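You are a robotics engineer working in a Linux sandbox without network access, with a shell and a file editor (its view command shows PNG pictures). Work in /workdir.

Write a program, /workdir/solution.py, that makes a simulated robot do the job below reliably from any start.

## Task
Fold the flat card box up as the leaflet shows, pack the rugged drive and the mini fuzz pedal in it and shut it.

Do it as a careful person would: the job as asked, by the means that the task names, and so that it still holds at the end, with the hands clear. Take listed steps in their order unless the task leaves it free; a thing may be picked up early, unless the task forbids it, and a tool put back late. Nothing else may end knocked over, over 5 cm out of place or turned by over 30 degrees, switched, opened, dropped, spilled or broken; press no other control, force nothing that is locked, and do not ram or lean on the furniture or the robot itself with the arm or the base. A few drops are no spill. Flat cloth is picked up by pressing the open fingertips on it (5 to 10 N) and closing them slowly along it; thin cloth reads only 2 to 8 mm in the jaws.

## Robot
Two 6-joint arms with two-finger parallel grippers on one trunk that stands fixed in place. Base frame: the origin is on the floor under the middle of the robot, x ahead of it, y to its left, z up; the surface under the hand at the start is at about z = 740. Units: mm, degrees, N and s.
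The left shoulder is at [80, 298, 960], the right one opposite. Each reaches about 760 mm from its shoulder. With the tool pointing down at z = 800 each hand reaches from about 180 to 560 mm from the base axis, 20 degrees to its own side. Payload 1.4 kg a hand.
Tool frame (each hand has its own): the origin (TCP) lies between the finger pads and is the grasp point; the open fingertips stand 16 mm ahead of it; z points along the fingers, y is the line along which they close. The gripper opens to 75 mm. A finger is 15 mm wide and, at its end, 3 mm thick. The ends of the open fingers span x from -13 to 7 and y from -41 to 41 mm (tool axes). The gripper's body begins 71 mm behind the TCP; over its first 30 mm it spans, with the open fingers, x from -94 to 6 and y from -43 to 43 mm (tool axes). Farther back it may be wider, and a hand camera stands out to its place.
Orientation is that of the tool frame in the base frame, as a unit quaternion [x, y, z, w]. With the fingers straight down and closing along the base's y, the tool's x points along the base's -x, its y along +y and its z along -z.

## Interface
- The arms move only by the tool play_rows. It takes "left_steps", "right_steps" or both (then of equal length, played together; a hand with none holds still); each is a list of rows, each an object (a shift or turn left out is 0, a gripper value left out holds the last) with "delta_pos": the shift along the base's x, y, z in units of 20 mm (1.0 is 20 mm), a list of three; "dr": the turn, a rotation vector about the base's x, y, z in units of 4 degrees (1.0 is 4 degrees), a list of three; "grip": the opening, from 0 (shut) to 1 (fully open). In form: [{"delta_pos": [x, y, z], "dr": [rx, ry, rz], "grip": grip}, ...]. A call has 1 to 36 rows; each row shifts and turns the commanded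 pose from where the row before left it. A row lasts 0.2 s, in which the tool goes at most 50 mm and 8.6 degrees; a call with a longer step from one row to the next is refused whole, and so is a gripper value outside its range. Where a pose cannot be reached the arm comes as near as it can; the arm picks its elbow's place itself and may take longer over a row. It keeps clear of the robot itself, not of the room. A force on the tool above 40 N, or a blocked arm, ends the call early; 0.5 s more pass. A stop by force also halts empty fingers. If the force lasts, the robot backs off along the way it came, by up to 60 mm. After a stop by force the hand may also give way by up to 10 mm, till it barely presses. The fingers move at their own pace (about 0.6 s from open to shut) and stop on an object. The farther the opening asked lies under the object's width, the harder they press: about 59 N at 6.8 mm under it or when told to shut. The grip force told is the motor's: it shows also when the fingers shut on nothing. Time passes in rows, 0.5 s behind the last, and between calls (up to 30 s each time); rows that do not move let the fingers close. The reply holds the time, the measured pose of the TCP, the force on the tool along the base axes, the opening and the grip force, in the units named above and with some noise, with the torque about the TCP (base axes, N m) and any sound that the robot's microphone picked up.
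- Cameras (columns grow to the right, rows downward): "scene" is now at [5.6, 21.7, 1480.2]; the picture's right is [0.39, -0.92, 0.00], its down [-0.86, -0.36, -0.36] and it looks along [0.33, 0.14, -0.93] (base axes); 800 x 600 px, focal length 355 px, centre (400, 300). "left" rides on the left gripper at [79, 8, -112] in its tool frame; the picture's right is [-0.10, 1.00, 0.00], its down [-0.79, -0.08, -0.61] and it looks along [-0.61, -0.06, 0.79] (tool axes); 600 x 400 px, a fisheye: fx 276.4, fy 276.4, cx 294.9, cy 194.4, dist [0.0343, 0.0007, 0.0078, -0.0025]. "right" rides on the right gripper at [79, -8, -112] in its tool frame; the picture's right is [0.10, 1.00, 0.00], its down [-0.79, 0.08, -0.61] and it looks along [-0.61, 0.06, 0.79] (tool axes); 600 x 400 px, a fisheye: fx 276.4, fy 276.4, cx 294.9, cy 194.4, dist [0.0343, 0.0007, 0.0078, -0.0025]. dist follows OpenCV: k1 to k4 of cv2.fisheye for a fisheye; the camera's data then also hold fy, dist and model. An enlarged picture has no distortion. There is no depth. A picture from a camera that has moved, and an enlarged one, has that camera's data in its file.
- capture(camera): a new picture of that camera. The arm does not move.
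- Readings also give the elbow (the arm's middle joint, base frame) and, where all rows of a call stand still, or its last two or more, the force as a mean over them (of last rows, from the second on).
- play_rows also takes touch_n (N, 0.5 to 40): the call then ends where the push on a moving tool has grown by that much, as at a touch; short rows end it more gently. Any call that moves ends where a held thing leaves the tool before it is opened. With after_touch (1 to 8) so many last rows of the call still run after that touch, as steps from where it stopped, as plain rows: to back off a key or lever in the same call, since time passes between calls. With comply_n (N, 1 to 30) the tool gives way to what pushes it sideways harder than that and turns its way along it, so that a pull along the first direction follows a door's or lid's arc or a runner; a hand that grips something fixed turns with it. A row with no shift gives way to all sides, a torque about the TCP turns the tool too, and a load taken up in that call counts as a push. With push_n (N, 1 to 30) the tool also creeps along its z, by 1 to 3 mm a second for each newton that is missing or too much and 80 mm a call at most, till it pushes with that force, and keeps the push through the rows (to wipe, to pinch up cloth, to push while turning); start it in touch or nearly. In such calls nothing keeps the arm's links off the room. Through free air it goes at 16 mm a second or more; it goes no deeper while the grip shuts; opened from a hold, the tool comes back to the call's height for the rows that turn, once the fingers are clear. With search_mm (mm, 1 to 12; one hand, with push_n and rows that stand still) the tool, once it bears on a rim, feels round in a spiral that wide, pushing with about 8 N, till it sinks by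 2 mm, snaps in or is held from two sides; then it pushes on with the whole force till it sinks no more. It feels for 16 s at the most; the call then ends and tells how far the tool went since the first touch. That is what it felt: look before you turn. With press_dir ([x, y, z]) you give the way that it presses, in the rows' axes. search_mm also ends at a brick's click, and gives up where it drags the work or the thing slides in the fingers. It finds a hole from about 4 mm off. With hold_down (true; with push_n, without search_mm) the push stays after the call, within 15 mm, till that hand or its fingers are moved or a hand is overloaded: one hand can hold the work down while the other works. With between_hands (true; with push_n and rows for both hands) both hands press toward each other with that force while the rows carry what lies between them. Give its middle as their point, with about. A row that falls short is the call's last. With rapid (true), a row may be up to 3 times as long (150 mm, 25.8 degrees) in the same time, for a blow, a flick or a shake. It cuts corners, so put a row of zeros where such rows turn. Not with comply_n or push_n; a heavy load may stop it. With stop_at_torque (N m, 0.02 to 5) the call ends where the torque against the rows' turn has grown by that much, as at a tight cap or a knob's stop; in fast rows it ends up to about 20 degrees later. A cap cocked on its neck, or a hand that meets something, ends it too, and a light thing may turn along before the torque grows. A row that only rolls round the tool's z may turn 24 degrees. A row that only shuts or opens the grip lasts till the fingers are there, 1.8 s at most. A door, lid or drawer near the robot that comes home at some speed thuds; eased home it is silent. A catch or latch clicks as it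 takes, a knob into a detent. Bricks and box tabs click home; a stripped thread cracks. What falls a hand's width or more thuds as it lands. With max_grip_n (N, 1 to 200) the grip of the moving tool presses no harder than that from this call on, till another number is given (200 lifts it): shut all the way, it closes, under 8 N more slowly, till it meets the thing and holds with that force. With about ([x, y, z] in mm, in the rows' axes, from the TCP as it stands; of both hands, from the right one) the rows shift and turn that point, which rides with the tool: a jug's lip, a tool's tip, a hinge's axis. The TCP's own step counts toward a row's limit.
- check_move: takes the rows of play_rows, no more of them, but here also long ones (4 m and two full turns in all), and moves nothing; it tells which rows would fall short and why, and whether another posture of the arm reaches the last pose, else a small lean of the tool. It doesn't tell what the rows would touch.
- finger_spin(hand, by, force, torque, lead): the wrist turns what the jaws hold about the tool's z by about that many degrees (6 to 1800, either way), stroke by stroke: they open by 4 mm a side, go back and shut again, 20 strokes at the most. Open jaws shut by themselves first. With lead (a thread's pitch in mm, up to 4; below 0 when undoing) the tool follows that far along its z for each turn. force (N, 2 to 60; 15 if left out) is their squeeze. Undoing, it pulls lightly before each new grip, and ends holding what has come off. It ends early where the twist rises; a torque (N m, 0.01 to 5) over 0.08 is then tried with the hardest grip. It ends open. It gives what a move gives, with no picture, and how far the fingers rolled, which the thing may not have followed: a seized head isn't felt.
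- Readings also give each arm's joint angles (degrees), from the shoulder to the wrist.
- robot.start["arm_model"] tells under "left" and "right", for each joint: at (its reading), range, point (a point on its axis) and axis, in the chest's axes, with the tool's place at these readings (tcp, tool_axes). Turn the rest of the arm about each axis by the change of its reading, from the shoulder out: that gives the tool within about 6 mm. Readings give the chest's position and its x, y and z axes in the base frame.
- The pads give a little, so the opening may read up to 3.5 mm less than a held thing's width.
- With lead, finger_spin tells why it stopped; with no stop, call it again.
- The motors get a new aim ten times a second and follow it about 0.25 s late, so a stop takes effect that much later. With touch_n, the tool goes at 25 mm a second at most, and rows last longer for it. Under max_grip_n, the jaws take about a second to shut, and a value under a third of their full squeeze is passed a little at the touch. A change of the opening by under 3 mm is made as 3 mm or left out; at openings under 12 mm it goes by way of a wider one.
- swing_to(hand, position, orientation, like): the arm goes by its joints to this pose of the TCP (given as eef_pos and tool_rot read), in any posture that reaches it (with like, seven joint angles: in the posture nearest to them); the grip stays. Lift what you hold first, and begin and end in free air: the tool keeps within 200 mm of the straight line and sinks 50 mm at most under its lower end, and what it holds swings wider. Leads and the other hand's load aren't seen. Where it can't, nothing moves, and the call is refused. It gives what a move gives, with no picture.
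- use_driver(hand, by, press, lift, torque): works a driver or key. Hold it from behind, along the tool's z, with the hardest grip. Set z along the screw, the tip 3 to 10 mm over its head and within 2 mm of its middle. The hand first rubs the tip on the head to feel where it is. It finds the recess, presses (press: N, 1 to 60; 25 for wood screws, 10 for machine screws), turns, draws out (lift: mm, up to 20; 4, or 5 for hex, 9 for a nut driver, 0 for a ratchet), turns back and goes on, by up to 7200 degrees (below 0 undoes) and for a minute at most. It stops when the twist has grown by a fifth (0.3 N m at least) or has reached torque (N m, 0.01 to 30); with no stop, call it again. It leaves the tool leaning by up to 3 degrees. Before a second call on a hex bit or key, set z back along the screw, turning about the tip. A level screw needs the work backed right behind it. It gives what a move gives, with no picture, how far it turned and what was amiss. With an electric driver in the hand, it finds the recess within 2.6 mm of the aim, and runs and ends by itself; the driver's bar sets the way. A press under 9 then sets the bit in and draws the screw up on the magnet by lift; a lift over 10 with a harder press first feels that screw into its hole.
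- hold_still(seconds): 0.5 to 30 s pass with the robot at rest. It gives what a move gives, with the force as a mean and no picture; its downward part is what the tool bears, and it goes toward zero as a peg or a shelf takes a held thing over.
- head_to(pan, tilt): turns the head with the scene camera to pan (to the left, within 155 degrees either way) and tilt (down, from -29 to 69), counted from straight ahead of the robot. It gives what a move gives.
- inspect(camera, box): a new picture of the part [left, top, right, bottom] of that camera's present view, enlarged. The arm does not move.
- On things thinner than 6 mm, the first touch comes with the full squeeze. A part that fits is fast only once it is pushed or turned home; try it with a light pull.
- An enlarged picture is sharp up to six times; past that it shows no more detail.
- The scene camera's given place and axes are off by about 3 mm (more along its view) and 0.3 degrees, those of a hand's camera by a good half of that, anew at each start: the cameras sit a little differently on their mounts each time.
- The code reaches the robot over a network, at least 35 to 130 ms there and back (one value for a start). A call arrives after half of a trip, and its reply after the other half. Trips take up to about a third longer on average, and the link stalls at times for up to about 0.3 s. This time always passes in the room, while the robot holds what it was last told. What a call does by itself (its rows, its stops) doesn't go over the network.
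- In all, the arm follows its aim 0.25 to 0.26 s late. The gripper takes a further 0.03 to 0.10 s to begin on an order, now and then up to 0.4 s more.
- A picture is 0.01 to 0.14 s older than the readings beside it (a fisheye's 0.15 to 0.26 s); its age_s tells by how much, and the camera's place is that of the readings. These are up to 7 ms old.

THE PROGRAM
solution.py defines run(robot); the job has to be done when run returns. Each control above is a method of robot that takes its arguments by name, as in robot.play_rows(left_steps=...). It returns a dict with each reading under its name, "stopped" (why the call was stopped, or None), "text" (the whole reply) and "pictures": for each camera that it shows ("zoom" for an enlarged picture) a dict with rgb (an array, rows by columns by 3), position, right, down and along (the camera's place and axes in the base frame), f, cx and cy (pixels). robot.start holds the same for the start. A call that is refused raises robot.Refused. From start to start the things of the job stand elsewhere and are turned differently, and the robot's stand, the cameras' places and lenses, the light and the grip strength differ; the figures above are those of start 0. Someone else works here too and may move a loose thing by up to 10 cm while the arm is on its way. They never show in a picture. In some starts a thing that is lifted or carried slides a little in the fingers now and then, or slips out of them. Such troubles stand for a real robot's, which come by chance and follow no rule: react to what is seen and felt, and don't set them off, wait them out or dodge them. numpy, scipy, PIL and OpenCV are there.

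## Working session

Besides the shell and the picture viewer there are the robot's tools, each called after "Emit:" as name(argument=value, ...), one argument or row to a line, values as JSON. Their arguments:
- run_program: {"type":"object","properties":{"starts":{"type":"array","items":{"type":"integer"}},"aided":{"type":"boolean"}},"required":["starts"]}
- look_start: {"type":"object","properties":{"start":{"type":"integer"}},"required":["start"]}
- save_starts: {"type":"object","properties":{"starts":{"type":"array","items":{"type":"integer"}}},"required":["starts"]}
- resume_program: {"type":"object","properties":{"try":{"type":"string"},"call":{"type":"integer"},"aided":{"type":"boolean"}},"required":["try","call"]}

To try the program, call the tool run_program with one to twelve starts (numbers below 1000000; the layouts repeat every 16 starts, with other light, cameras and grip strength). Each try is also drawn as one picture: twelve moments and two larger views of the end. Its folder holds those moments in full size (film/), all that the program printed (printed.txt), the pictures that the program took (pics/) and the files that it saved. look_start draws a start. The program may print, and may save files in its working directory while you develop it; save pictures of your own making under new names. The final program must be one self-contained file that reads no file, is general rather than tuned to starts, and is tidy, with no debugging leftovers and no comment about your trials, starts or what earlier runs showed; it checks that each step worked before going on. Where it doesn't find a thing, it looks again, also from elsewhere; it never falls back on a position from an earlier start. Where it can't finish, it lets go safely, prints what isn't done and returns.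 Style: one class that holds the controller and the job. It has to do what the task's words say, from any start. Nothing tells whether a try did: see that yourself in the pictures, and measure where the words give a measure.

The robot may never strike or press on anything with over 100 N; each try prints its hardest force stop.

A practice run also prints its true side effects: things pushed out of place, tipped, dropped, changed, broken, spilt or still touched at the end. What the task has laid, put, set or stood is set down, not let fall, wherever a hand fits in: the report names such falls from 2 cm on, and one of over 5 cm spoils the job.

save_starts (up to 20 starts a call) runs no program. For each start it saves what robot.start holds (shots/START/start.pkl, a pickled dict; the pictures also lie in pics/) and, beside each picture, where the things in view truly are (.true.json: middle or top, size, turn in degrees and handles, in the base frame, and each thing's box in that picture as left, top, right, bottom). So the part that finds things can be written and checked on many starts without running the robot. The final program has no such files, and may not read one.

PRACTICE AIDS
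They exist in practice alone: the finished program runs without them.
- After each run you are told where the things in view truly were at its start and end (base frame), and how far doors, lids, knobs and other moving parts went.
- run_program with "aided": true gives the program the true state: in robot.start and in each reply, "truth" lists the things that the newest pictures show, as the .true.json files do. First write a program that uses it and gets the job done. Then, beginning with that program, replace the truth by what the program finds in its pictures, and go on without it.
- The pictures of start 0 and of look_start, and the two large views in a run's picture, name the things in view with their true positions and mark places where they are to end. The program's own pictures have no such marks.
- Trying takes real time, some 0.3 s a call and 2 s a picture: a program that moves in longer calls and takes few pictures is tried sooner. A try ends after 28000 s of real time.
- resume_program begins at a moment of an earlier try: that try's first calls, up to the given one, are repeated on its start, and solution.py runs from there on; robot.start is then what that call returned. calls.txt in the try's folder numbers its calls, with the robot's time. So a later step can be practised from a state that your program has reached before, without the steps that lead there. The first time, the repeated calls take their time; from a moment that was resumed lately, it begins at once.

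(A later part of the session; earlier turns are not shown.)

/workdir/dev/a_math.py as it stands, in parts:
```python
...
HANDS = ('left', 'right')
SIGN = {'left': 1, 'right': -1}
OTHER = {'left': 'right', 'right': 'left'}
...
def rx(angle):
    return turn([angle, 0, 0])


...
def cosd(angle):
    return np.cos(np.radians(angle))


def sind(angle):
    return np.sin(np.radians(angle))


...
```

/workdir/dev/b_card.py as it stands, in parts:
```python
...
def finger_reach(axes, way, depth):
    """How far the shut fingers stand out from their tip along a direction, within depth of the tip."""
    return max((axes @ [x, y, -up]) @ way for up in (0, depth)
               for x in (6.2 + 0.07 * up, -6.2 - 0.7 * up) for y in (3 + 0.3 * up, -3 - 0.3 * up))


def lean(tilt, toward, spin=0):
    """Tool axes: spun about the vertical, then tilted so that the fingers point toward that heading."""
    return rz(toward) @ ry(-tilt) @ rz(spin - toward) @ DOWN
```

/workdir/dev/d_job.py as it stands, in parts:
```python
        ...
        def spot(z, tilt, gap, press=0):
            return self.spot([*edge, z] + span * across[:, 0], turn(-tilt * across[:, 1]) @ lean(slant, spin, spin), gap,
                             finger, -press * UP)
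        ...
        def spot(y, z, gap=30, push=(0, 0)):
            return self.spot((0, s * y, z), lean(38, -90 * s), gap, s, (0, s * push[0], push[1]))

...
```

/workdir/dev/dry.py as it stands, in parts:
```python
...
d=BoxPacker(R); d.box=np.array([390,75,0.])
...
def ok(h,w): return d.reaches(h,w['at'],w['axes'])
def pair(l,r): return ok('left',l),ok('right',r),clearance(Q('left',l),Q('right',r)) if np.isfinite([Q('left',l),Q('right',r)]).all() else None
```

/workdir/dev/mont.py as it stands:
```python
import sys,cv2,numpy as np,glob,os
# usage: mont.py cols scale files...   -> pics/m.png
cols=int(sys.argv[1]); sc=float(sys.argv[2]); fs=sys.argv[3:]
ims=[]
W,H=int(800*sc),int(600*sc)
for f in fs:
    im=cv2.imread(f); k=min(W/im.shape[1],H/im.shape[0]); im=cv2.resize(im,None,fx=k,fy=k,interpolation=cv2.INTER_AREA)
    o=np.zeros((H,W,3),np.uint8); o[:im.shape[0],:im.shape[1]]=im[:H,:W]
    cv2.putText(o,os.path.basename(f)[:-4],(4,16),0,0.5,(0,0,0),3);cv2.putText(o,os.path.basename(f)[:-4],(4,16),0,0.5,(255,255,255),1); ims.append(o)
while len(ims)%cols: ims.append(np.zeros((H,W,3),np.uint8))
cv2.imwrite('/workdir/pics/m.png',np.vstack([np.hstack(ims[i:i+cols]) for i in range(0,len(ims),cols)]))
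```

```bash
cd /workdir && cat dev/d_job.py dev/e10.py dev/z_dev.py dev/mk.py dev/show.sh dev/dry.py
```

```text
    # ---- the job

    def drag_blank(self, goal):
        """Press on the flat blank with both hands and slide it to the goal pose."""
        start = self.box.copy()
        count = int(max(np.linalg.norm((goal - start)[:2]) / 20, abs(goal[2] - start[2]) / 8)) + 1
        poses = np.linspace(start, goal, count + 1)
        tracks, axes = {}, {}
        for hand in HANDS:
            tracks[hand] = [np.array([*pose[:2], TABLE]) + rz(pose[2]) @ [35, SIGN[hand] * 108, CARD] for pose in poses]
            axes[hand] = self.leaning(hand, tracks[hand], 5)
        self.move(150, 40, True, True, **{hand: dict(at=tracks[hand][0] + 50 * UP, axes=axes[hand], gap=0) for hand in HANDS})
        self.move(50, 25, True, **{hand: dict(at=tracks[hand][0] + 6 * UP, axes=axes[hand]) for hand in HANDS})
        paths = {}
        for hand, track in tracks.items():
            paths[hand] = [dict(at=track[0], axes=axes[hand], push=-8 * UP)]
            for last, at in zip(track, track[1:]):
                paths[hand].append(dict(at=at, push=3.5 * (at - last) / (np.linalg.norm(at - last) + 1) - 8 * UP))
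            paths[hand] += [dict(seconds=0.4), dict(push=-3 * UP), dict(at=track[-1] + 40 * UP, push=0 * UP)]
        self.move(30, **paths)

    def travel(self, **spots):
        self.move(150, 40, True, True, **spots)

    def rise(self, hand, height=85):
        """Take the push off and go straight up."""
        at, axes = self.tip(hand)
        self.move(80, 25, **{hand: [dict(at=at, push=0 * UP), dict(at=np.r_[at[:2], max(at[2], TABLE + height)])]})

    def hold_floor(self, hand, x, y, tilt=35, spin=0):
        """Press the box to the table."""
        axes = lean(tilt, -90 * SIGN[hand], -spin * SIGN[hand])
        self.travel(**{hand: self.spot((x, y, 85), axes)})
        self.move(80, 25, True, **{hand: self.spot((x, y, 12), axes)})
        self.move(30, **{hand: self.spot((x, y, 5), axes, push=-20 * UP)})

    def pry(self, hand, edge, inward, spin, roll, span=65):
        """Bend a flat panel a little off the table: one finger presses beyond its crease, the other pad lifts its edge.

        inward is the heading from the point on the edge toward the crease, spin the tool's heading."""
        across = rz(inward)
        finger = 1 if (lean(0, 0, spin)[:, 1] @ across[:, 0]) > 0 else -1

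        def spot(z, tilt, gap, press=0):
            return self.spot([*edge, z] + span * across[:, 0], turn(-tilt * across[:, 1]) @ lean(slant, spin, spin), gap,
                             finger, -press * UP)
        for slant in range(0, 41, 4):
            point = spot(CARD, -roll, span)
            if self.reaches(hand, point['at'], point['axes'], 7):
                break
        self.travel(**{hand: spot(75, 3, span + 8)})
        self.move(60, 25, True, **{hand: spot(25, 3, span + 8)})
        self.go(hand, **spot(10, 3, span + 8), speed=30, within=2)
        self.move(20, **{hand: [spot(CARD, 3, span + 8, 18), dict(seconds=0.4)]})
        self.move(options=dict(max_grip_n=13), **{hand: [dict(spot(CARD, 3, span, 18), gap=span - 8), dict(seconds=1)]})
        self.move(20, 10, **{hand: [dict(spot(CARD, -roll, span - 3, 18), gap=span - 16), dict(seconds=2)]})
        self.note('pried',slant,self.now[hand+'_gripper_width'],self.peek())
        self.move(40, options=dict(max_grip_n=200), **{hand: [dict(gap=75), dict(push=0 * UP), spot(25, 0, 75), spot(75, 0, 75)]})

    def fold_side(self, hand, most=150):
        s = SIGN[hand]

        def spot(y, z, gap=30, push=(0, 0)):
            return self.spot((0, s * y, z), lean(38, -90 * s), gap, s, (0, s * push[0], push[1]))

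        def arc(angle):
            along, normal = np.array([cosd(angle), sind(angle)]), np.array([-sind(angle), cosd(angle)])
            slope = max(angle, 52)
            at = [91.4, 1.5] + 43.6 * along - 1.5 * normal - 11 * np.array([cosd(slope), sind(slope)])
            return spot(*at, 30, np.interp(angle, [15, 50, 135, 150], [4, 5, 6.5, 12]) * normal - along)
        self.travel(**{hand: spot(146, 75)})
        self.move(60, 30, True, **{hand: [spot(146, 20), spot(142, 8)]})
        self.move(15, **{hand: [spot(141, 1, push=(0, -2)), spot(128, 2, push=(-3, -1.5)), spot(126, 4, push=(-3, 1))]})
        self.follow(hand, [arc(angle) for angle in (20, 35, 50, 65, 80, 95, 108, 121, 133, 142, most)])
        self.call('hold_still', seconds=5)
        self.note('held',*self.fin(hand,s),self.peek((0,s*100,0),200))
        self.move(30, **{hand: [arc(135), dict(arc(115), push=0.5 * arc(115)['push']), dict(arc(90), push=0 * UP), spot(115, 50), spot(115, 85)]})

    def fold_ear(self, hand, end):
        """Sweep an ear (end -1 at the front, 1 at the back) round till it nearly lies against its side."""
        s = SIGN[hand]
        side = rx(-3 * s)

        def arc(angle, back=0, up=0, force=0.0):
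            tilt = np.interp(angle, [70, 130], [18, -8])
            axes = side @ (lean(tilt, -45 * s, 52 * s) if end < 0 else rx(-s * tilt) @ lean(8, 0))
            along = side @ [end * cosd(angle), -s * sind(angle), 0]
            normal = side @ [-end * sind(angle), -s * cosd(angle), 0]
            height = np.interp(angle, [60, 110], [14, 22])
            at = ([end * 63.1, s * 91.4, 1.5 + up] + height * side[:, 2] + 38 * along
                  - (1.5 + back + finger_reach(axes, normal, 42 - height)) * normal)
            return self.spot(at, axes, push=force * normal)
        self.travel(**{hand: arc(-18, 10, 65)})
        self.move(60, 25, True, **{hand: arc(-18, 10)})
        self.move(25, **{hand: [arc(angle, force=0.8) for angle in np.linspace(-15, 160 + 5 * end, 13)]})
        self.call('hold_still', seconds=4)
        self.move(40, **{hand: [arc(150), arc(150, 0, 30), arc(150, 0, 65)]})

    def inner_wall(self, front, bend):
        """The inner wall's outer edge, and the directions along that wall and into it."""
        ways = np.array([[-cosd(angle), 0, sind(angle)] for angle in (front, front + min(bend, 90), front + bend)])
        normal = np.cross([0, 1, 0], ways[2])
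        return [-66.6, 50, 1.5] + [43.2, 6.6, 44.3] @ ways - 1.5 * normal, ways[2], normal

    def raise_front(self):
        def lift(front, bend, tilt, gap, depth, force):
            edge, along, normal = self.inner_wall(front, bend)
            axes = ry(-tilt) @ rx(-min(front / 2, 20)) @ lean(0, 0, -90)
            return self.spot(edge - depth * ry(-tilt)[:, 2], axes, gap, -1,
                             force * normal - np.interp(front, [10, 55], [4.5, 0]) * along)
        self.travel(left=self.spot((-169, 50, 75), lean(8, 0, -90), 70, -1))
        self.move(50, 25, True, left=self.spot((-169, 50, 6), lean(8, 0, -90), 70, -1))
        self.move(15, left=[self.spot((-167, 50, 1), lean(8, 0, -90), 70, -1), lift(0, 14, 10, 70, 11, 0)])
        for a in ((6,17,10,70,13,1.5),(14,20,10,70,15,2.5),(28,20,12,70,18,2.8),(44,20,15,60,20,2.8),(60,20,18,45,22,2.8),(75,20,15,30,22,2.8),(88,20,10,25,22,3)):
            self.follow('left',[lift(*a)]); self.note(a,self.peek((-70,20,30),250))
        self.move(40, left=[dict(seconds=3), lift(70, 18, 15, 30, 22, 1.5), dict(lift(40, 14, 15, 40, 15, 0), push=0 * UP),
                            dict(lift(42, 14, 10, 40, -30, 0), push=0 * UP)])

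    def lock_front(self):
        hand='left'

        def roll_over(front, bend, tilt, push, off=0, up=0):
            edge, along, normal = self.inner_wall(front, bend)
            at = edge - 12 * along - off * normal + [-np.interp(front + bend, [90, 130, 200], [6, 3, 0]), 0, up]
            gap = min(52, at[0] + 68) if bend > 100 else np.interp(front, [60, 85], [0, 52])
            return self.spot(at, ry(-tilt) @ rx(-22) @ lean(0, 0, -90), gap, 1, (push[0], 0, push[1]))
        self.travel(**{hand: roll_over(52, 12, 15, (0, 0), 10, 40)})
        self.move(50, 25, True, **{hand: roll_over(52, 12, 15, (0, 0), 10)})
        for a in ((62,16,18,(1,0)),(78,20,18,(2.5,0)),(91,25,15,(4,-1.5)),(92,42,12,(4.5,-4.5)),(92,60,10,(3.5,-7)),(91,78,10,(2,-8.5)),(90,95,10,(0.5,-10)),(90,110,10,(0,-12)),(90,125,5,(0,-12))):
            self.move(20,**{hand:[roll_over(*a),dict(seconds=.6)]}); self.note(a,self.planned[hand][0]-self.tip(hand)[0],self.peek((-50,0,30),250))
        self.mark('over')
        for a in ((90,140,3,(0,-10)),(90,155,0,(0,-7)),(90,170,0,(0,-6))):
            self.move(10,**{hand:[roll_over(*a),dict(seconds=.6)]}); self.note(a,self.planned[hand][0]-self.tip(hand)[0],self.now[hand+'_gripper_width'],self.peek((-50,0,30),250))
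        self.move(10,**{hand:[dict(roll_over(90,180,0,(0,-8)),gap=5),dict(seconds=1)]}); self.note(*self.fin(hand),self.now[hand+'_gripper_width'],self.peek((-50,0,30),250))
        self.mark('squeezed')
        self.move(30,left=[dict(push=0*UP),dict(gap=40),self.spot((-63,50,90),rx(-22)@lean(0,0,-90),40)])
def experiment(d):
    global VERBOSE
    VERBOSE=False
    for h in HANDS[::-1]:
        d.pry(h,(0,SIGN[h]*135),-90*SIGN[h],0,18); d.park(h)
    d.cheat()
    for h in HANDS:
        s=SIGN[h]; o=OTHER[h]
        d.hold_floor(o,0,-20*s)
        d.fold_side(h)
        d.cheat()
        if s>0: d.rise(o); d.park(o)
    d.mark('sides')
    for end in (-1,1): d.fold_ear('right',end)
    d.rise('left'); d.park('left'); d.hold_floor('right',15,-30,30,55); d.cheat()
    for end in (1,-1): d.fold_ear('left',end)
    d.rise('right'); d.park('right'); d.cheat(); d.mark('ears')
    d.pry('left',(-157.7,10),0,-90,25); d.park('left'); d.cheat(); d.mark('pried')
    d.hold_floor('right',15,-30,30,55)
    d.raise_front(); d.cheat(); d.mark('raised')
    d.lock_front(); d.park('left'); d.cheat()

STRICT=True
import pickle, base64, traceback, zlib
np.set_printoptions(precision=1, suppress=True, linewidth=220)
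SHORT={'left side':'ls','right side':'rs','left front ear':'lf','right front ear':'rf','left back ear':'lb','right back ear':'rb','front wall':'F','wall top':'T','inner wall':'I','back wall':'B','lid':'L','lid flap':'fl','left lid wing':'lw','right lid wing':'rw'}
def hull(h,q,g=0):
    L,A=links(h,q); M=MIRROR if h=='right' else np.eye(3); f=M@rz(-q[0])@ry(q[1]+q[2]+q[3]-180)@[40,0,0]; t=L[4]+A@TCP_TO_TIP
    S=[(L[2],40),(L[3],40),(L[2]+f,45),(L[3]+f,45),((L[2]+L[3])/2+f,45),(.25*L[1]+.75*L[2],35)]+[(t+A@p,r) for p,r in (([-41,0,-145],36),([-65,0,-102],45),([-18,0,-102],45),([-25,g/2,-60],28),([-5,g/2,-25],14),([82,SIGN[h]*8,-128],28),([-25,-g/2,-60],28),([-5,-g/2,-25],14))]
    return np.array([p for p,r in S]),np.array([r for p,r in S])
def clearance(ql,qr,gl=0,gr=0):
    (a,ra),(b,rb)=hull('left',ql,gl),hull('right',qr,gr); g=np.linalg.norm(a[:,None]-b,axis=2)-ra[:,None]-rb
    return round(g.min()),*map(int,np.unravel_index(g.argmin(),g.shape))
class Dev(BoxPacker):
    def clear(self,track):
        n=max(map(len,track.values())); out=[]
        for lead in (0,1):
            def row(h,k):
                q,g,p=track[h][k] if h in track else (self.joints(h),self.opening[h],self.push[h])
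                w=np.clip((q-(track[h][k-1][0] if k else self.joints(h)))/.08,-1,1) if h in track else np.zeros(6)
                return q+lead*self.lead(h,q,w,p),g
            out.append(min(clearance(l[0],r[0],l[1],r[1]) for l,r in ((row('left',k),row('right',k)) for k in range(n))))
        return out
    def play(self,track,*a):
        c=self.clear(track)
        if c[0][0]<12 or c[1][0]<0: self.note('CLEAR',c)
        return super().play(track,*a)
    def __init__(self, robot):
        super().__init__(robot)
        self.n=0; self.truth={t['name']:t for t in robot.start.get('truth') or []}; self.states={}; self.shots=[]
        self.out=open('log.txt','w')
        if STATE:
            self.__dict__.update(pickle.loads(zlib.decompress(base64.b64decode(STATE))))
    def note(self,*a):
        print(self.n,*[round(x,1) if isinstance(x,float) else x for x in a],file=self.out,flush=True)
    def dump(self):
        d={k:v for k,v in self.__dict__.items() if k not in('robot','now','out','states','shots')}
        if d['overview']: d['overview']={k:v for k,v in d['overview'].items() if np.ndim(v)<2 or k=='axes'}
        return pickle.dumps(d)
    def mark(self,name):
        self.states[name]=(self.n,self.dump()); pickle.dump(self.states,open('states.pkl','wb')); self.note('=== MARK',name,'t',self.now['t'],'F',self.now['left_ft_force'],self.now['right_ft_force'])
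    def call(self,name,**kw):
        r=super().call(name,**kw); self.n+=1
        if r['stopped']: self.note('STOPPED',r['stopped'])
        extra=[l for l in r['text'].split('\n') if not l.startswith(('t:','left_','right_','left joints','right joints','chest','head pan','taken','stops so far','stopped in')) and 'times; it has' not in l]
        if extra: self.note('TEXT',extra)
        if STRICT and (r['stopped'] and 'left the tool' not in r['stopped'] or 'leant' in r['text'] or 'out of reach' in r['text']): raise RuntimeError('stop')
        if r.get('pictures'):
            self.seen={t['name']:t for t in r.get('truth') or []}; self.truth.update(self.seen)
            for k,c in r['pictures'].items():
                self.shots.append(dict(n=self.n,cam=k,truth=self.seen,now={a:b for a,b in self.now.items() if a not in('pictures','truth','text')},state=self.dump()))
            pickle.dump(self.shots,open('shots.pkl','wb'))
        return r
    def move(self,*a,**kw):
        r=super().move(*a,**kw)
        if VERBOSE:
            for h in HANDS:
                if h in kw:
                    w=[x for x in (kw[h] if isinstance(kw[h],list) else [kw[h]]) if 'at' in x]
                    p=self.tip(h)[0]; B=rz(self.box[2]) if self.box is not None else np.eye(3)
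                    self.note('  ',h[0],self.in_box(p) if self.box is not None else p,'err',(p-w[-1]['at'])@B if w else '','F',np.array(r[h+'_ft_force'])@B,'w',r[h+'_gripper_width'])
        return r
    def tell(self,full=False):
        b=self.seen.get('flat card box'); now={SHORT[k[14:]]:round(t['now']) for k,t in sorted(self.seen.items()) if k[14:] in SHORT}
        if b: now['box']=f"{[int(x) for x in b['centre']]},{b['yaw']+90:.0f},t{b['tilt']}"
        old=self.__dict__.setdefault('told',{}); out=' '.join(f'{k}={v}' for k,v in now.items() if v!=(0 if full else old.get(k,0))); old.update(now); return out
    def fin(self,h,finger=0):
        p,A=self.tip(h); return self.in_box(p+finger*A[:,1]*self.now[h+'_gripper_width']/2),np.array(self.now[h+'_ft_force'])@rz(self.box[2])
    def cheat(self):
        self.look(self.on_box(0,0,20),330); t=self.seen.get('flat card box')
        if t: self.box=np.array([*t['centre'][:2],t['yaw']+90])+self.off
        self.note('CHEAT',self.tell(True))
    def peek(self,at=(0,0,20),span=330):
        self.look(self.on_box(*at),span); return self.tell()
    def snap(self,label='',at=(0,0,20),span=330,cam=None,box=None):
        if cam and box: self.call('inspect',camera=cam,box=box)
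        elif cam: self.call('capture',camera=cam)
        else: self.look(self.on_box(*at),span)
        self.note('SNAP',label,self.tell())

def run(robot):
    d=Dev(robot)
    try: experiment(d)
    except Exception as e: d.note('EXC',[(f.name,f.lineno) for f in traceback.extract_tb(e.__traceback__)][1:],repr(e)); print('EXC')
    d.mark('end')
# mk.py experiment.py [run mark] : builds solution.py; prints the call number to resume from
import sys,pickle,base64,glob,zlib
src=''.join(open(f).read() for f in sorted(glob.glob('/workdir/dev/[a-z]_*.py')))
st=''
if len(sys.argv)>2:
    n,s=pickle.load(open(glob.glob(f'/workdir/runs/{sys.argv[2]}*')[0]+'/states.pkl','rb'))[sys.argv[3]]; st=base64.b64encode(zlib.compress(s)).decode(); print('resume call',n)
open('/workdir/solution.py','w').write(src+f'\nSTATE={st!r}\nVERBOSE=True\n'+open(sys.argv[1]).read())
# offline dry run: perfect tracking, no pictures
import os,numpy as np
if not os.environ.get('NODRY'):
  os.chdir('/tmp'); G={}; exec(compile(open('/workdir/solution.py').read(),'sol','exec'),G); H=G['HANDS']
  now={h+k:v for h in H for k,v in (('_eef_pos',[300,G['SIGN'][h]*300,1000]),('_tool_rot',[0,1,0,0]),('_gripper_width',2.2),('_finger_force',0),('_ft_force',[0,0,0]),('_wrist_torque',[0,0,0]))}; now.update(t=0,stopped=None,text='')
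  class R: start=now
  class Dry(G['Dev']):
    def joints(s,h): return s.planned[h][2] if h in s.planned else np.array([0,10,80,85,90,0.])
    def call(s,*a,**k): return now
    def look(s,*a,**k): pass
    cheat=snap=anchor=look
    def mark(s,n): s.last=n
    def note(s,*a): pass
    def tell(s,*a): return ''
    def play(s,track,*a):
        import traceback; fr=[f for f in traceback.extract_stack() if f.filename=='sol' and f.name not in('move','travel','follow','go')][-1]; w=(fr.name,fr.lineno)
        c=s.clear(track)
        if (c[0][0]<8 or c[1][0]<-5) and (w,0) not in said: said.add((w,0)); print('DRY clear',c,w)
        for h in track:
            s.push[h],s.opening[h]=track[h][-1][2],track[h][-1][1]
            for q,_,_ in track[h]:
                t,A=s.true_tcp(h,q,0,s.errors[h]); t=t+A@G['TCP_TO_TIP']
                if not s.reaches(h,t,A,2) and (w,1) not in said: said.add((w,1)); print('DRY reach',h,w,q.round(),t.round())
        return now
  said=set(); G['VERBOSE']=False
  try: G['experiment'](Dry(R))
  except Exception as e:
    import traceback; print('DRY EXC',[(f.name,f.lineno) for f in traceback.extract_tb(e.__traceback__)][1:],repr(e))
#!/bin/bash
# show.sh [n pictures] [cols] [scale] [start]: log after the first mark + montage of the last n pictures
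cd /workdir; d=$(ls -d runs/*${4:+_start$4} | tail -1); echo $d $(date +%H:%M); grep -Ev " sight |${X:-zzzz}" $d/log.txt | tail -${L:-70}
python3 dev/mont.py ${2:-3} ${3:-0.6} $(ls $d/pics/*.png | tail -${1:-6})
# dry.py : helper for offline reach / clearance questions
import glob,os,numpy as np
os.chdir('/tmp')
src=''.join(open(f).read() for f in sorted(glob.glob('/workdir/dev/[a-z]_*.py')))
STATE='';VERBOSE=False
exec(src)
class R: start={h+k:v for h in HANDS for k,v in (('_eef_pos',[300,SIGN[h]*300,1000]),('_tool_rot',[0,1,0,0]))}
d=BoxPacker(R); d.box=np.array([390,75,0.])
def Q(h,w): return d.joints_for(h,w['at'],w['axes'])
def ok(h,w): return d.reaches(h,w['at'],w['axes'])
def pair(l,r): return ok('left',l),ok('right',r),clearance(Q('left',l),Q('right',r)) if np.isfinite([Q('left',l),Q('right',r)]).all() else None
```

```bash
cd /workdir; cat dev/old_job1.txt | head -120; cat dev/e8.py; ls runs | tail -5; ls start0/pics
```

```text
    # ---- the job

    def drag_blank(self, goal):
        """Press on the flat blank with both hands and slide it to the goal pose."""
        start = self.box.copy()
        count = int(max(np.linalg.norm((goal - start)[:2]) / 20, abs(goal[2] - start[2]) / 8)) + 1
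        poses = np.linspace(start, goal, count + 1)
        tracks, axes = {}, {}
        for hand in HANDS:
            tracks[hand] = [np.array([*pose[:2], TABLE]) + rz(pose[2]) @ [35, SIGN[hand] * 108, CARD] for pose in poses]
            axes[hand] = self.leaning(hand, tracks[hand], 5)
        self.move(150, 40, True, True, **{hand: dict(at=tracks[hand][0] + 50 * UP, axes=axes[hand], gap=0) for hand in HANDS})
        self.move(50, 25, True, **{hand: dict(at=tracks[hand][0] + 6 * UP, axes=axes[hand]) for hand in HANDS})
        paths = {}
        for hand, track in tracks.items():
            paths[hand] = [dict(at=track[0], axes=axes[hand], push=-8 * UP)]
            for last, at in zip(track, track[1:]):
                paths[hand].append(dict(at=at, push=3.5 * (at - last) / (np.linalg.norm(at - last) + 1) - 8 * UP))
            paths[hand] += [dict(seconds=0.4), dict(push=-3 * UP), dict(at=track[-1] + 40 * UP, push=0 * UP)]
        self.move(30, **paths)

    def travel(self, **spots):
        self.move(150, 40, True, True, **spots)

    def rise(self, hand, height=85):
        """Take the push off and go straight up."""
        at, axes = self.tip(hand)
        self.move(80, 25, **{hand: [dict(at=at, push=0 * UP), dict(at=np.r_[at[:2], max(at[2], TABLE + height)])]})

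    def hold_floor(self, hand, x, y, tilt=35, spin=0):
        """Press the box to the table."""
        axes = lean(tilt, -90 * SIGN[hand], -spin * SIGN[hand])
        self.travel(**{hand: self.spot((x, y, 85), axes)})
        self.move(80, 25, True, **{hand: self.spot((x, y, 12), axes)})
        self.move(30, **{hand: self.spot((x, y, 5), axes, push=-24 * UP)})

    def flick(self, hand, crease, inward, length, lift):
        """Lift a flat panel's edge by the friction of one pad, so that it stays a little off the table.

        The edge lies length mm from the point on the crease; inward is the heading from the edge to the crease."""
        s = SIGN[hand]
        out = -np.array([cosd(inward), sind(inward), 0])
        spin, finger, gap = (0, s, 60) if inward else (-90 * s, -s, 70)

        def spot(beyond, up, angle=0, push=(0, 0), **more):
            along, normal = cosd(angle) * out + sind(angle) * UP, cosd(angle) * UP - sind(angle) * out
            return self.spot([*crease, up] + shift * np.cross(UP, out) + (length + beyond) * along,
                             lean(tilt - 0.8 * angle, inward, spin), gap, finger, push[1] * normal - push[0] * along, **more)
        shift, tilt = 0, 5
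        self.travel(**{hand: spot(8, 70)})
        for shift, tilt, force in ((0, 5, 9), (6, 4, 11), (-6, 7, 9), (0, 4, 8), (6, 6, 11), (-6, 5, 10)):
            self.move(60, 30, True, **{hand: spot(8, 22)})
            self.move(30, 25, True, **{hand: spot(6, 7)})
            self.move(20, **{hand: spot(4, -1, push=(0, -3))})
            self.move(20, **{hand: spot(-5, -1, push=(force, -3), seconds=1.2)})
            for angle in lift * np.array([0.15, 0.33, 0.55, 0.78, 1]):
                point = spot(-4.5, -1, angle, (force, min(14 * angle, 120 + 1.25 * length) / length))
                self.move(8, 8, **{hand: point})
                if (point['at'] - self.tip(hand)[0]) @ rz(self.box[2]) @ out > 10:
                    self.note('  slipped', angle)
                    self.rise(hand, 22)
                    break
            else:
                self.note('lifted',self.peek())
                self.move(20, **{hand: [dict(seconds=1), dict(point, push=0 * UP), spot(10, 2, lift)]})
                return True
        return False

    def fold_side(self, hand, most=150):
        s = SIGN[hand]

        def spot(y, z, gap=30, push=(0, 0)):
            return self.spot((0, s * y, z), lean(38, -90 * s), gap, s, (0, s * push[0], push[1]))

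        def arc(angle):
            along, normal = np.array([cosd(angle), sind(angle)]), np.array([-sind(angle), cosd(angle)])
            slope = max(angle, 52)
            at = [91.4, 1.5] + 43.6 * along - 1.5 * normal - 11 * np.array([cosd(slope), sind(slope)])
            return spot(*at, 30, np.interp(angle, [15, 50, 135, 150], [4, 5, 6.5, 9]) * normal - along)
        self.flick(hand, (0, s * 91.4), -90 * s, 43.6, 23)
        self.note('flicked',self.peek((0,s*100,0),200)); self.mark('flick'+hand)
        self.move(60, 30, True, **{hand: [spot(146, 20), spot(142, 8)]})
        self.move(15, **{hand: [spot(141, 1, push=(0, -2)), spot(128, 2, push=(-3, -1.5)), spot(126, 4, push=(-3, 1))]})
        self.follow(hand, [arc(angle) for angle in (20, 35, 50, 65, 80, 95, 108, 121, 133, 142, most)])
        self.call('hold_still', seconds=5)
        self.note('held',*self.fin(hand,s),self.peek((0,s*100,0),200))
        self.move(30, **{hand: [arc(135), dict(arc(115), push=0.5 * arc(115)['push']), dict(arc(90), push=0 * UP), spot(115, 50), spot(115, 85)]})

    def fold_ear(self, hand, end):
        """Sweep an ear (end -1 at the front, 1 at the back) round till it nearly lies against its side."""
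        s = SIGN[hand]
        side = rx(-10 * s)

        def arc(angle, back=0, up=0, force=0.0):
            tilt = np.interp(angle, [70, 130], [18, -8])
            axes = side @ (lean(tilt, -45 * s, 52 * s) if end < 0 else rx(-s * tilt) @ lean(8, 0))
            along = side @ [end * cosd(angle), -s * sind(angle), 0]
            normal = side @ [-end * sind(angle), -s * cosd(angle), 0]
            height = np.interp(angle, [60, 110], [14, 22])
            at = ([end * 63.1, s * 91.4, 1.5 + up] + height * side[:, 2] + 38 * along
                  - (1.5 + back + finger_reach(axes, normal, 42 - height)) * normal)
            return self.spot(at, axes, push=force * normal)
        self.travel(**{hand: arc(0, 12, 65)})
        self.move(60, 25, True, **{hand: arc(0, 12)})
        self.move(25, **{hand: [arc(angle, force=0.8) for angle in np.linspace(0, 168 - 3 * end, 12)]})
        self.call('hold_still', seconds=4)
        self.move(40, **{hand: [arc(150), arc(150, 0, 30), arc(150, 0, 65)]})

    def tip_tray(self, hand, end, slant, first, last):
        """Take the tray by a side and tip it onto its front (end -1) or back (1), so that the table bends that crease."""
        s = SIGN[hand]
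        side = rx(-s * slant)
        grip = np.array([end * 15 - 10, s * 91.4, 1.5]) + 14 * side[:, 2]
        crease = np.array([end * 66.6, 0, 1.5])

        def spot(angle=0, up=0, gap=0, force=0):
            tipped = ry(end * angle)
            return self.spot(crease + tipped @ (grip + up * side[:, 2] - crease), tipped @ side @ lean(first + up / 5, 0), gap,
                             push=(0, 0, -force))
def experiment(d):
    global VERBOSE
    VERBOSE=False
    t=d.truth['flat card box']; d.box=np.array([*t['centre'][:2],t['yaw']+90])
    d.call('head_to',pan=10,tilt=62); d.park(*HANDS); d.look()
    d.note(d.refine_blank(True),d.box,d.scene_shift)
    for h in HANDS:
        d.calibrate(h); d.note(d.errors[h],d.drag[h]); d.park(h)
    d.note(d.refine_blank(),d.box); t=d.truth['flat card box']; d.off=d.box-np.array([*t['centre'][:2],t['yaw']+90])
    d.mark('cal'); VERBOSE=True
    goal=np.array([385,85,0.])
    for k in range(3):
        d.drag_blank(goal); d.park(*HANDS); d.look(); t=d.truth['flat card box']; d.box=np.array([*t['centre'][:2],t['yaw']+90])+d.off
        d.note(d.refine_blank(),d.box)
        if np.all(abs(d.box-goal)<[8,8,3]): break
    d.mark('placed')
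045_start12
046_start12
047_start13
048_start13
049_start13
000_left.json
000_left.png
000_right.json
000_right.png
000_scene.json
000_scene.png
```

View /workdir/start0/pics/000_scene.png

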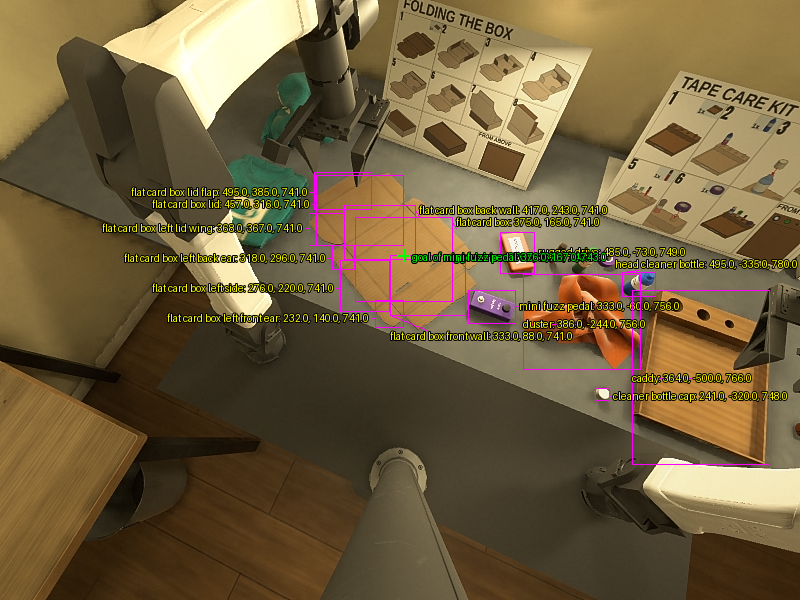

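```bash
cd /workdir && cat > /tmp/q.py <<'E'
exec(open('/workdir/dev/dry.py').read())
d.box=np.array([385,80,0.])
def arc(hand,end,angle,back=0,up=0):
    s=SIGN[hand]; side=rx(-3*s)
    tilt = np.interp(angle, [70, 130], [18, -8])
    axes = side @ (lean(tilt, -45 * s, 52 * s) if end < 0 else rx(-s * tilt) @ lean(8, 0))
    along = side @ [end * cosd(angle), -s * sind(angle), 0]
    normal = side @ [-end * sind(angle), -s * cosd(angle), 0]
    height = np.interp(angle, [60, 110], [14, 22])
    at = ([end * 63.1, s * 91.4, 1.5 + up] + height * side[:, 2] + 38 * along - (1.5 + back + finger_reach(axes, normal, 42 - height)) * normal)
    return d.spot(at, axes)
for hand in HANDS:
  o=OTHER[hand]; s=SIGN[hand]
  ws=[arc(hand,e,a,0,u) for e in (-1,1) for a in (-18,30,70,100,130,165) for u in (0,65)]
  for x,y,t,sp in ((15,30,30,55),(15,45,30,55),(0,20,35,0),(0,35,30,0),(0,45,25,0),(0,35,35,30),(0,40,35,55),(0,50,30,55),(0,45,35,90),(0,55,30,90)):
    h=d.spot((x,-s*y,5),lean(t,90*s,sp*s))
    c=[(pair(w,h) if s>0 else pair(h,w)) for w in ws]
    print(hand,(x,y,t,sp),ok(o,h),min(k[2] for k in c[:12]),min(k[2] for k in c[12:]),'reach to side',round(y+finger_reach(lean(t,90*s,sp*s),np.array([0,-s,0]),45),1))
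E
python3 /tmp/q.py
```

```text
left (15, 30, 30, 55) True (33, 8, 7) (-9, 8, 7) reach to side 67.3
left (15, 45, 30, 55) True (46, 3, 7) (6, 8, 7) reach to side 82.3
left (0, 20, 35, 0) True (43, 11, 11) (41, 8, 7) reach to side 59.3
left (0, 35, 30, 0) True (45, 11, 11) (45, 3, 3) reach to side 71.8
left (0, 45, 25, 0) True (43, 11, 11) (39, 3, 3) reach to side 79.0
left (0, 35, 35, 30) True (64, 8, 7) (25, 8, 7) reach to side 76.3
left (0, 40, 35, 55) True (44, 8, 7) (12, 8, 7) reach to side 79.8
left (0, 50, 30, 55) True (44, 8, 7) (12, 8, 7) reach to side 87.3
left (0, 45, 35, 90) True (21, 11, 7) (20, 8, 7) reach to side 78.5
left (0, 55, 30, 90) True (21, 11, 7) (19, 8, 7) reach to side 85.6
right (15, 30, 30, 55) True (30, 7, 3) (-9, 7, 8) reach to side 67.3
right (15, 45, 30, 55) True (40, 7, 3) (6, 7, 8) reach to side 82.3
right (0, 20, 35, 0) True (43, 11, 11) (41, 4, 3) reach to side 59.3
right (0, 35, 30, 0) True (45, 11, 11) (42, 4, 3) reach to side 71.8
right (0, 45, 25, 0) True (43, 11, 11) (37, 4, 3) reach to side 79.0
right (0, 35, 35, 30) True (62, 7, 3) (25, 7, 8) reach to side 76.3
right (0, 40, 35, 55) True (41, 7, 3) (12, 7, 8) reach to side 79.8
right (0, 50, 30, 55) True (41, 7, 3) (12, 7, 8) reach to side 87.3
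right (0, 45, 35, 90) True (21, 7, 11) (20, 7, 8) reach to side 78.5
right (0, 55, 30, 90) True (21, 7, 11) (19, 7, 8) reach to side 85.6
```

```bash
cd /workdir && sed -i "s/d.park('left'); d.hold_floor('right',15,-30,30,55); d.cheat()/d.park('left'); d.hold_floor('right',-8,-22,33,15); d.cheat()/" dev/e10.py && python3 dev/mk.py dev/e10.py 033 placed
```

```text
resume call 73
```

Emit:
resume_program(
  try="033_start13",
  call=73,
  aided=true,
)

```text
start 13: the program ran to its end; ended at 347 s after 97 calls; force stops 0; side effects: none; picture: runs/050_start13/film.png
truly, at the start (base frame, mm): flat card box middle [332.0, 72.0, 741.0], turned -71.0 degrees; rugged drive middle [481.0, -154.0, 749.0], turned -56.0 degrees; flat card box inside top [333.0, 72.0, 743.0], turned -71.0 degrees; mini fuzz pedal middle [343.0, -172.0, 756.0], turned 107.0 degrees; flat card box left side middle [296.0, 179.0, 741.0], turned to 0.0 degrees (shut 90.0, open 0.0); flat card box back wall middle [415.0, 100.0, 741.0], turned to -0.0 degrees (shut 90.0, open 0.0); flat card box front wall middle [248.0, 43.0, 741.0], turned to -0.0 degrees (shut 90.0, open 0.0); flat card box left back ear middle [379.0, 207.0, 741.0], turned to 0.0 degrees (shut 90.0, open 0.0); flat card box left front ear middle [210.0, 150.0, 741.0], turned to -0.0 degrees (shut 90.0, open 0.0); flat card box wall top middle [225.0, 35.0, 741.0], turned to -0.0 degrees (shut 90.0, open 0.0); flat card box inner wall middle [202.0, 27.0, 741.0], turned to -0.0 degrees (shut 90.0, open 0.0); flat card box right side middle [368.0, -36.0, 741.0], turned to 0.0 degrees (shut 90.0, open 0.0); flat card box lid middle [494.0, 126.0, 741.0], turned to -0.0 degrees (shut 90.0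, open 0.0); flat card box right back ear middle [451.0, -7.0, 741.0], turned to 0.0 degrees (shut 90.0, open 0.0); flat card box right front ear middle [283.0, -64.0, 741.0], turned to 0.0 degrees (shut 90.0, open 0.0); flat card box left lid wing middle [464.0, 225.0, 741.0], turned to 0.0 degrees (shut 90.0, open 0.0)
truly, at the end (base frame, mm): flat card box middle [376.0, 85.0, 741.0], turned -86.0 degrees; rugged drive middle [481.0, -154.0, 749.0], turned -56.0 degrees; flat card box inside top [378.0, 86.0, 743.0], turned -86.0 degrees; mini fuzz pedal middle [343.0, -172.0, 756.0], turned 107.0 degrees; flat card box inner wall middle [239.0, 76.0, 742.0], turned to -0.0 degrees (shut 90.0, open 0.0); flat card box wall top middle [263.0, 78.0, 742.0], turned to -0.0 degrees (shut 90.0, open 0.0); flat card box front wall middle [288.0, 79.0, 742.0], turned to 0.0 degrees (shut 90.0, open 0.0); flat card box left front ear middle [306.0, 147.0, 765.0], turned to 83.6 degrees (shut 90.0, open 0.0); flat card box right front ear middle [314.0, 10.0, 769.0], turned to 82.1 degrees (shut 90.0, open 0.0); flat card box left side middle [370.0, 179.0, 763.0], turned to 84.8 degrees (shut 90.0, open 0.0); flat card box right side middle [383.0, -11.0, 763.0], turned to 75.8 degrees (shut 90.0, open 0.0); flat card box left back ear middle [433.0, 159.0, 765.0], turned to 92.8 degrees (shut 90.0, open 0.0); flat card box right back ear middle [443.0, 17.0, 768.0], turned to 94.0 degrees (shut 90.0, open 0.0); flat card box back wall middle [464.0, 91.0, 742.0], turned to 0.0 degrees (shut 90.0, open 0.0); cleaner bottle cap middle [241.0, -420.0, 748.0], turned 90.0 degrees; duster middle [386.0, -344.0, 756.0], its own corners [[372.0, -228.0, 742.0], [313.0, -317.0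, 741.0], [302.0, -437.0, 741.0], [453.0, -351.0, 741.0]], 29% lying open
truly, parts that move: flat card box left side turns from 90 (shut) to 0 (open) degrees: 0 at the start, 0 to 146.5 on the way, 84.8 at the end; flat card box back wall turns from 90 (shut) to 0 (open) degrees: -0 at the start, -0 to 0.1 on the way, 0 at the end; flat card box front wall turns from 90 (shut) to 0 (open) degrees: -0 at the start, -0 to -0 on the way, 0 at the end; flat card box left back ear turns from 90 (shut) to 0 (open) degrees: 0 at the start, -27.9 to 159.8 on the way, 92.8 at the end; flat card box left front ear turns from 90 (shut) to 0 (open) degrees: -0 at the start, -27.9 to 144.8 on the way, 83.6 at the end; flat card box wall top turns from 90 (shut) to 0 (open) degrees: -0 at the start, -0 to -0 on the way, -0 at the end; flat card box inner wall turns from 90 (shut) to 0 (open) degrees: -0 at the start, -0 to -0 on the way, -0 at the end; flat card box right side turns from 90 (shut) to 0 (open) degrees: 0 at the start, 0 to 145.2 on the way, 75.8 at the end
EXC
```

```bash
cd /workdir && L=70 X=follow dev/show.sh 12 4 0.45
```

```text
runs/050_start13 06:13
81 pried 0 58.7 rs=30 box=[377, 77, 741],4,t0
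90 pried 0 61.7 ls=32 rs=11 box=[376, 86, 741],3,t0
93 CHEAT ls=12 box=[376, 86, 741],4,t0
112 held [-2.2 68.9 14.9] [-1.1  6.5 14.1] lb=-28 lf=-28 ls=146 box=[376, 85, 741],4,t0
114 CHEAT lb=-12 lf=-12 ls=85 rs=11 box=[376, 85, 741],4,t0
135 held [  0.  -64.   17.8] [-4.9 -8.  12. ] rb=-25 rf=-25 rs=145 box=[376, 86, 741],4,t0
137 CHEAT lb=-12 lf=-12 ls=85 rb=-10 rf=-10 rs=85 box=[376, 86, 741],4,t0
137 === MARK sides t 245.4 F [0.2, -0.1, 19.6] [-0.9, 0.1, -6.5]
153 CHEAT lb=-12 lf=-12 ls=85 rb=94 rf=82 rs=76 box=[376, 86, 741],4,t0
166 CHEAT lb=93 lf=84 ls=85 rb=94 rf=82 rs=76 box=[376, 85, 741],4,t0
166 === MARK ears t 337.7 F [-0.9, 0.2, -1.0] [6.3, -0.8, 3.2]
170 TEXT ["left hand out of reach, approached as far as the arm can: row 4 (row 4: the arm would meet the robot's body; short by 8.0 mm and 1.0 degrees)"]
170 EXC [('experiment', 811), ('pry', 624), ('move', 760), ('move', 331), ('play', 732), ('play', 376), ('call', 752)] RuntimeError('stop')
170 === MARK end t 347.1 F [1.3, -0.6, 17.6] [-1.5, -0.3, -0.5]
```

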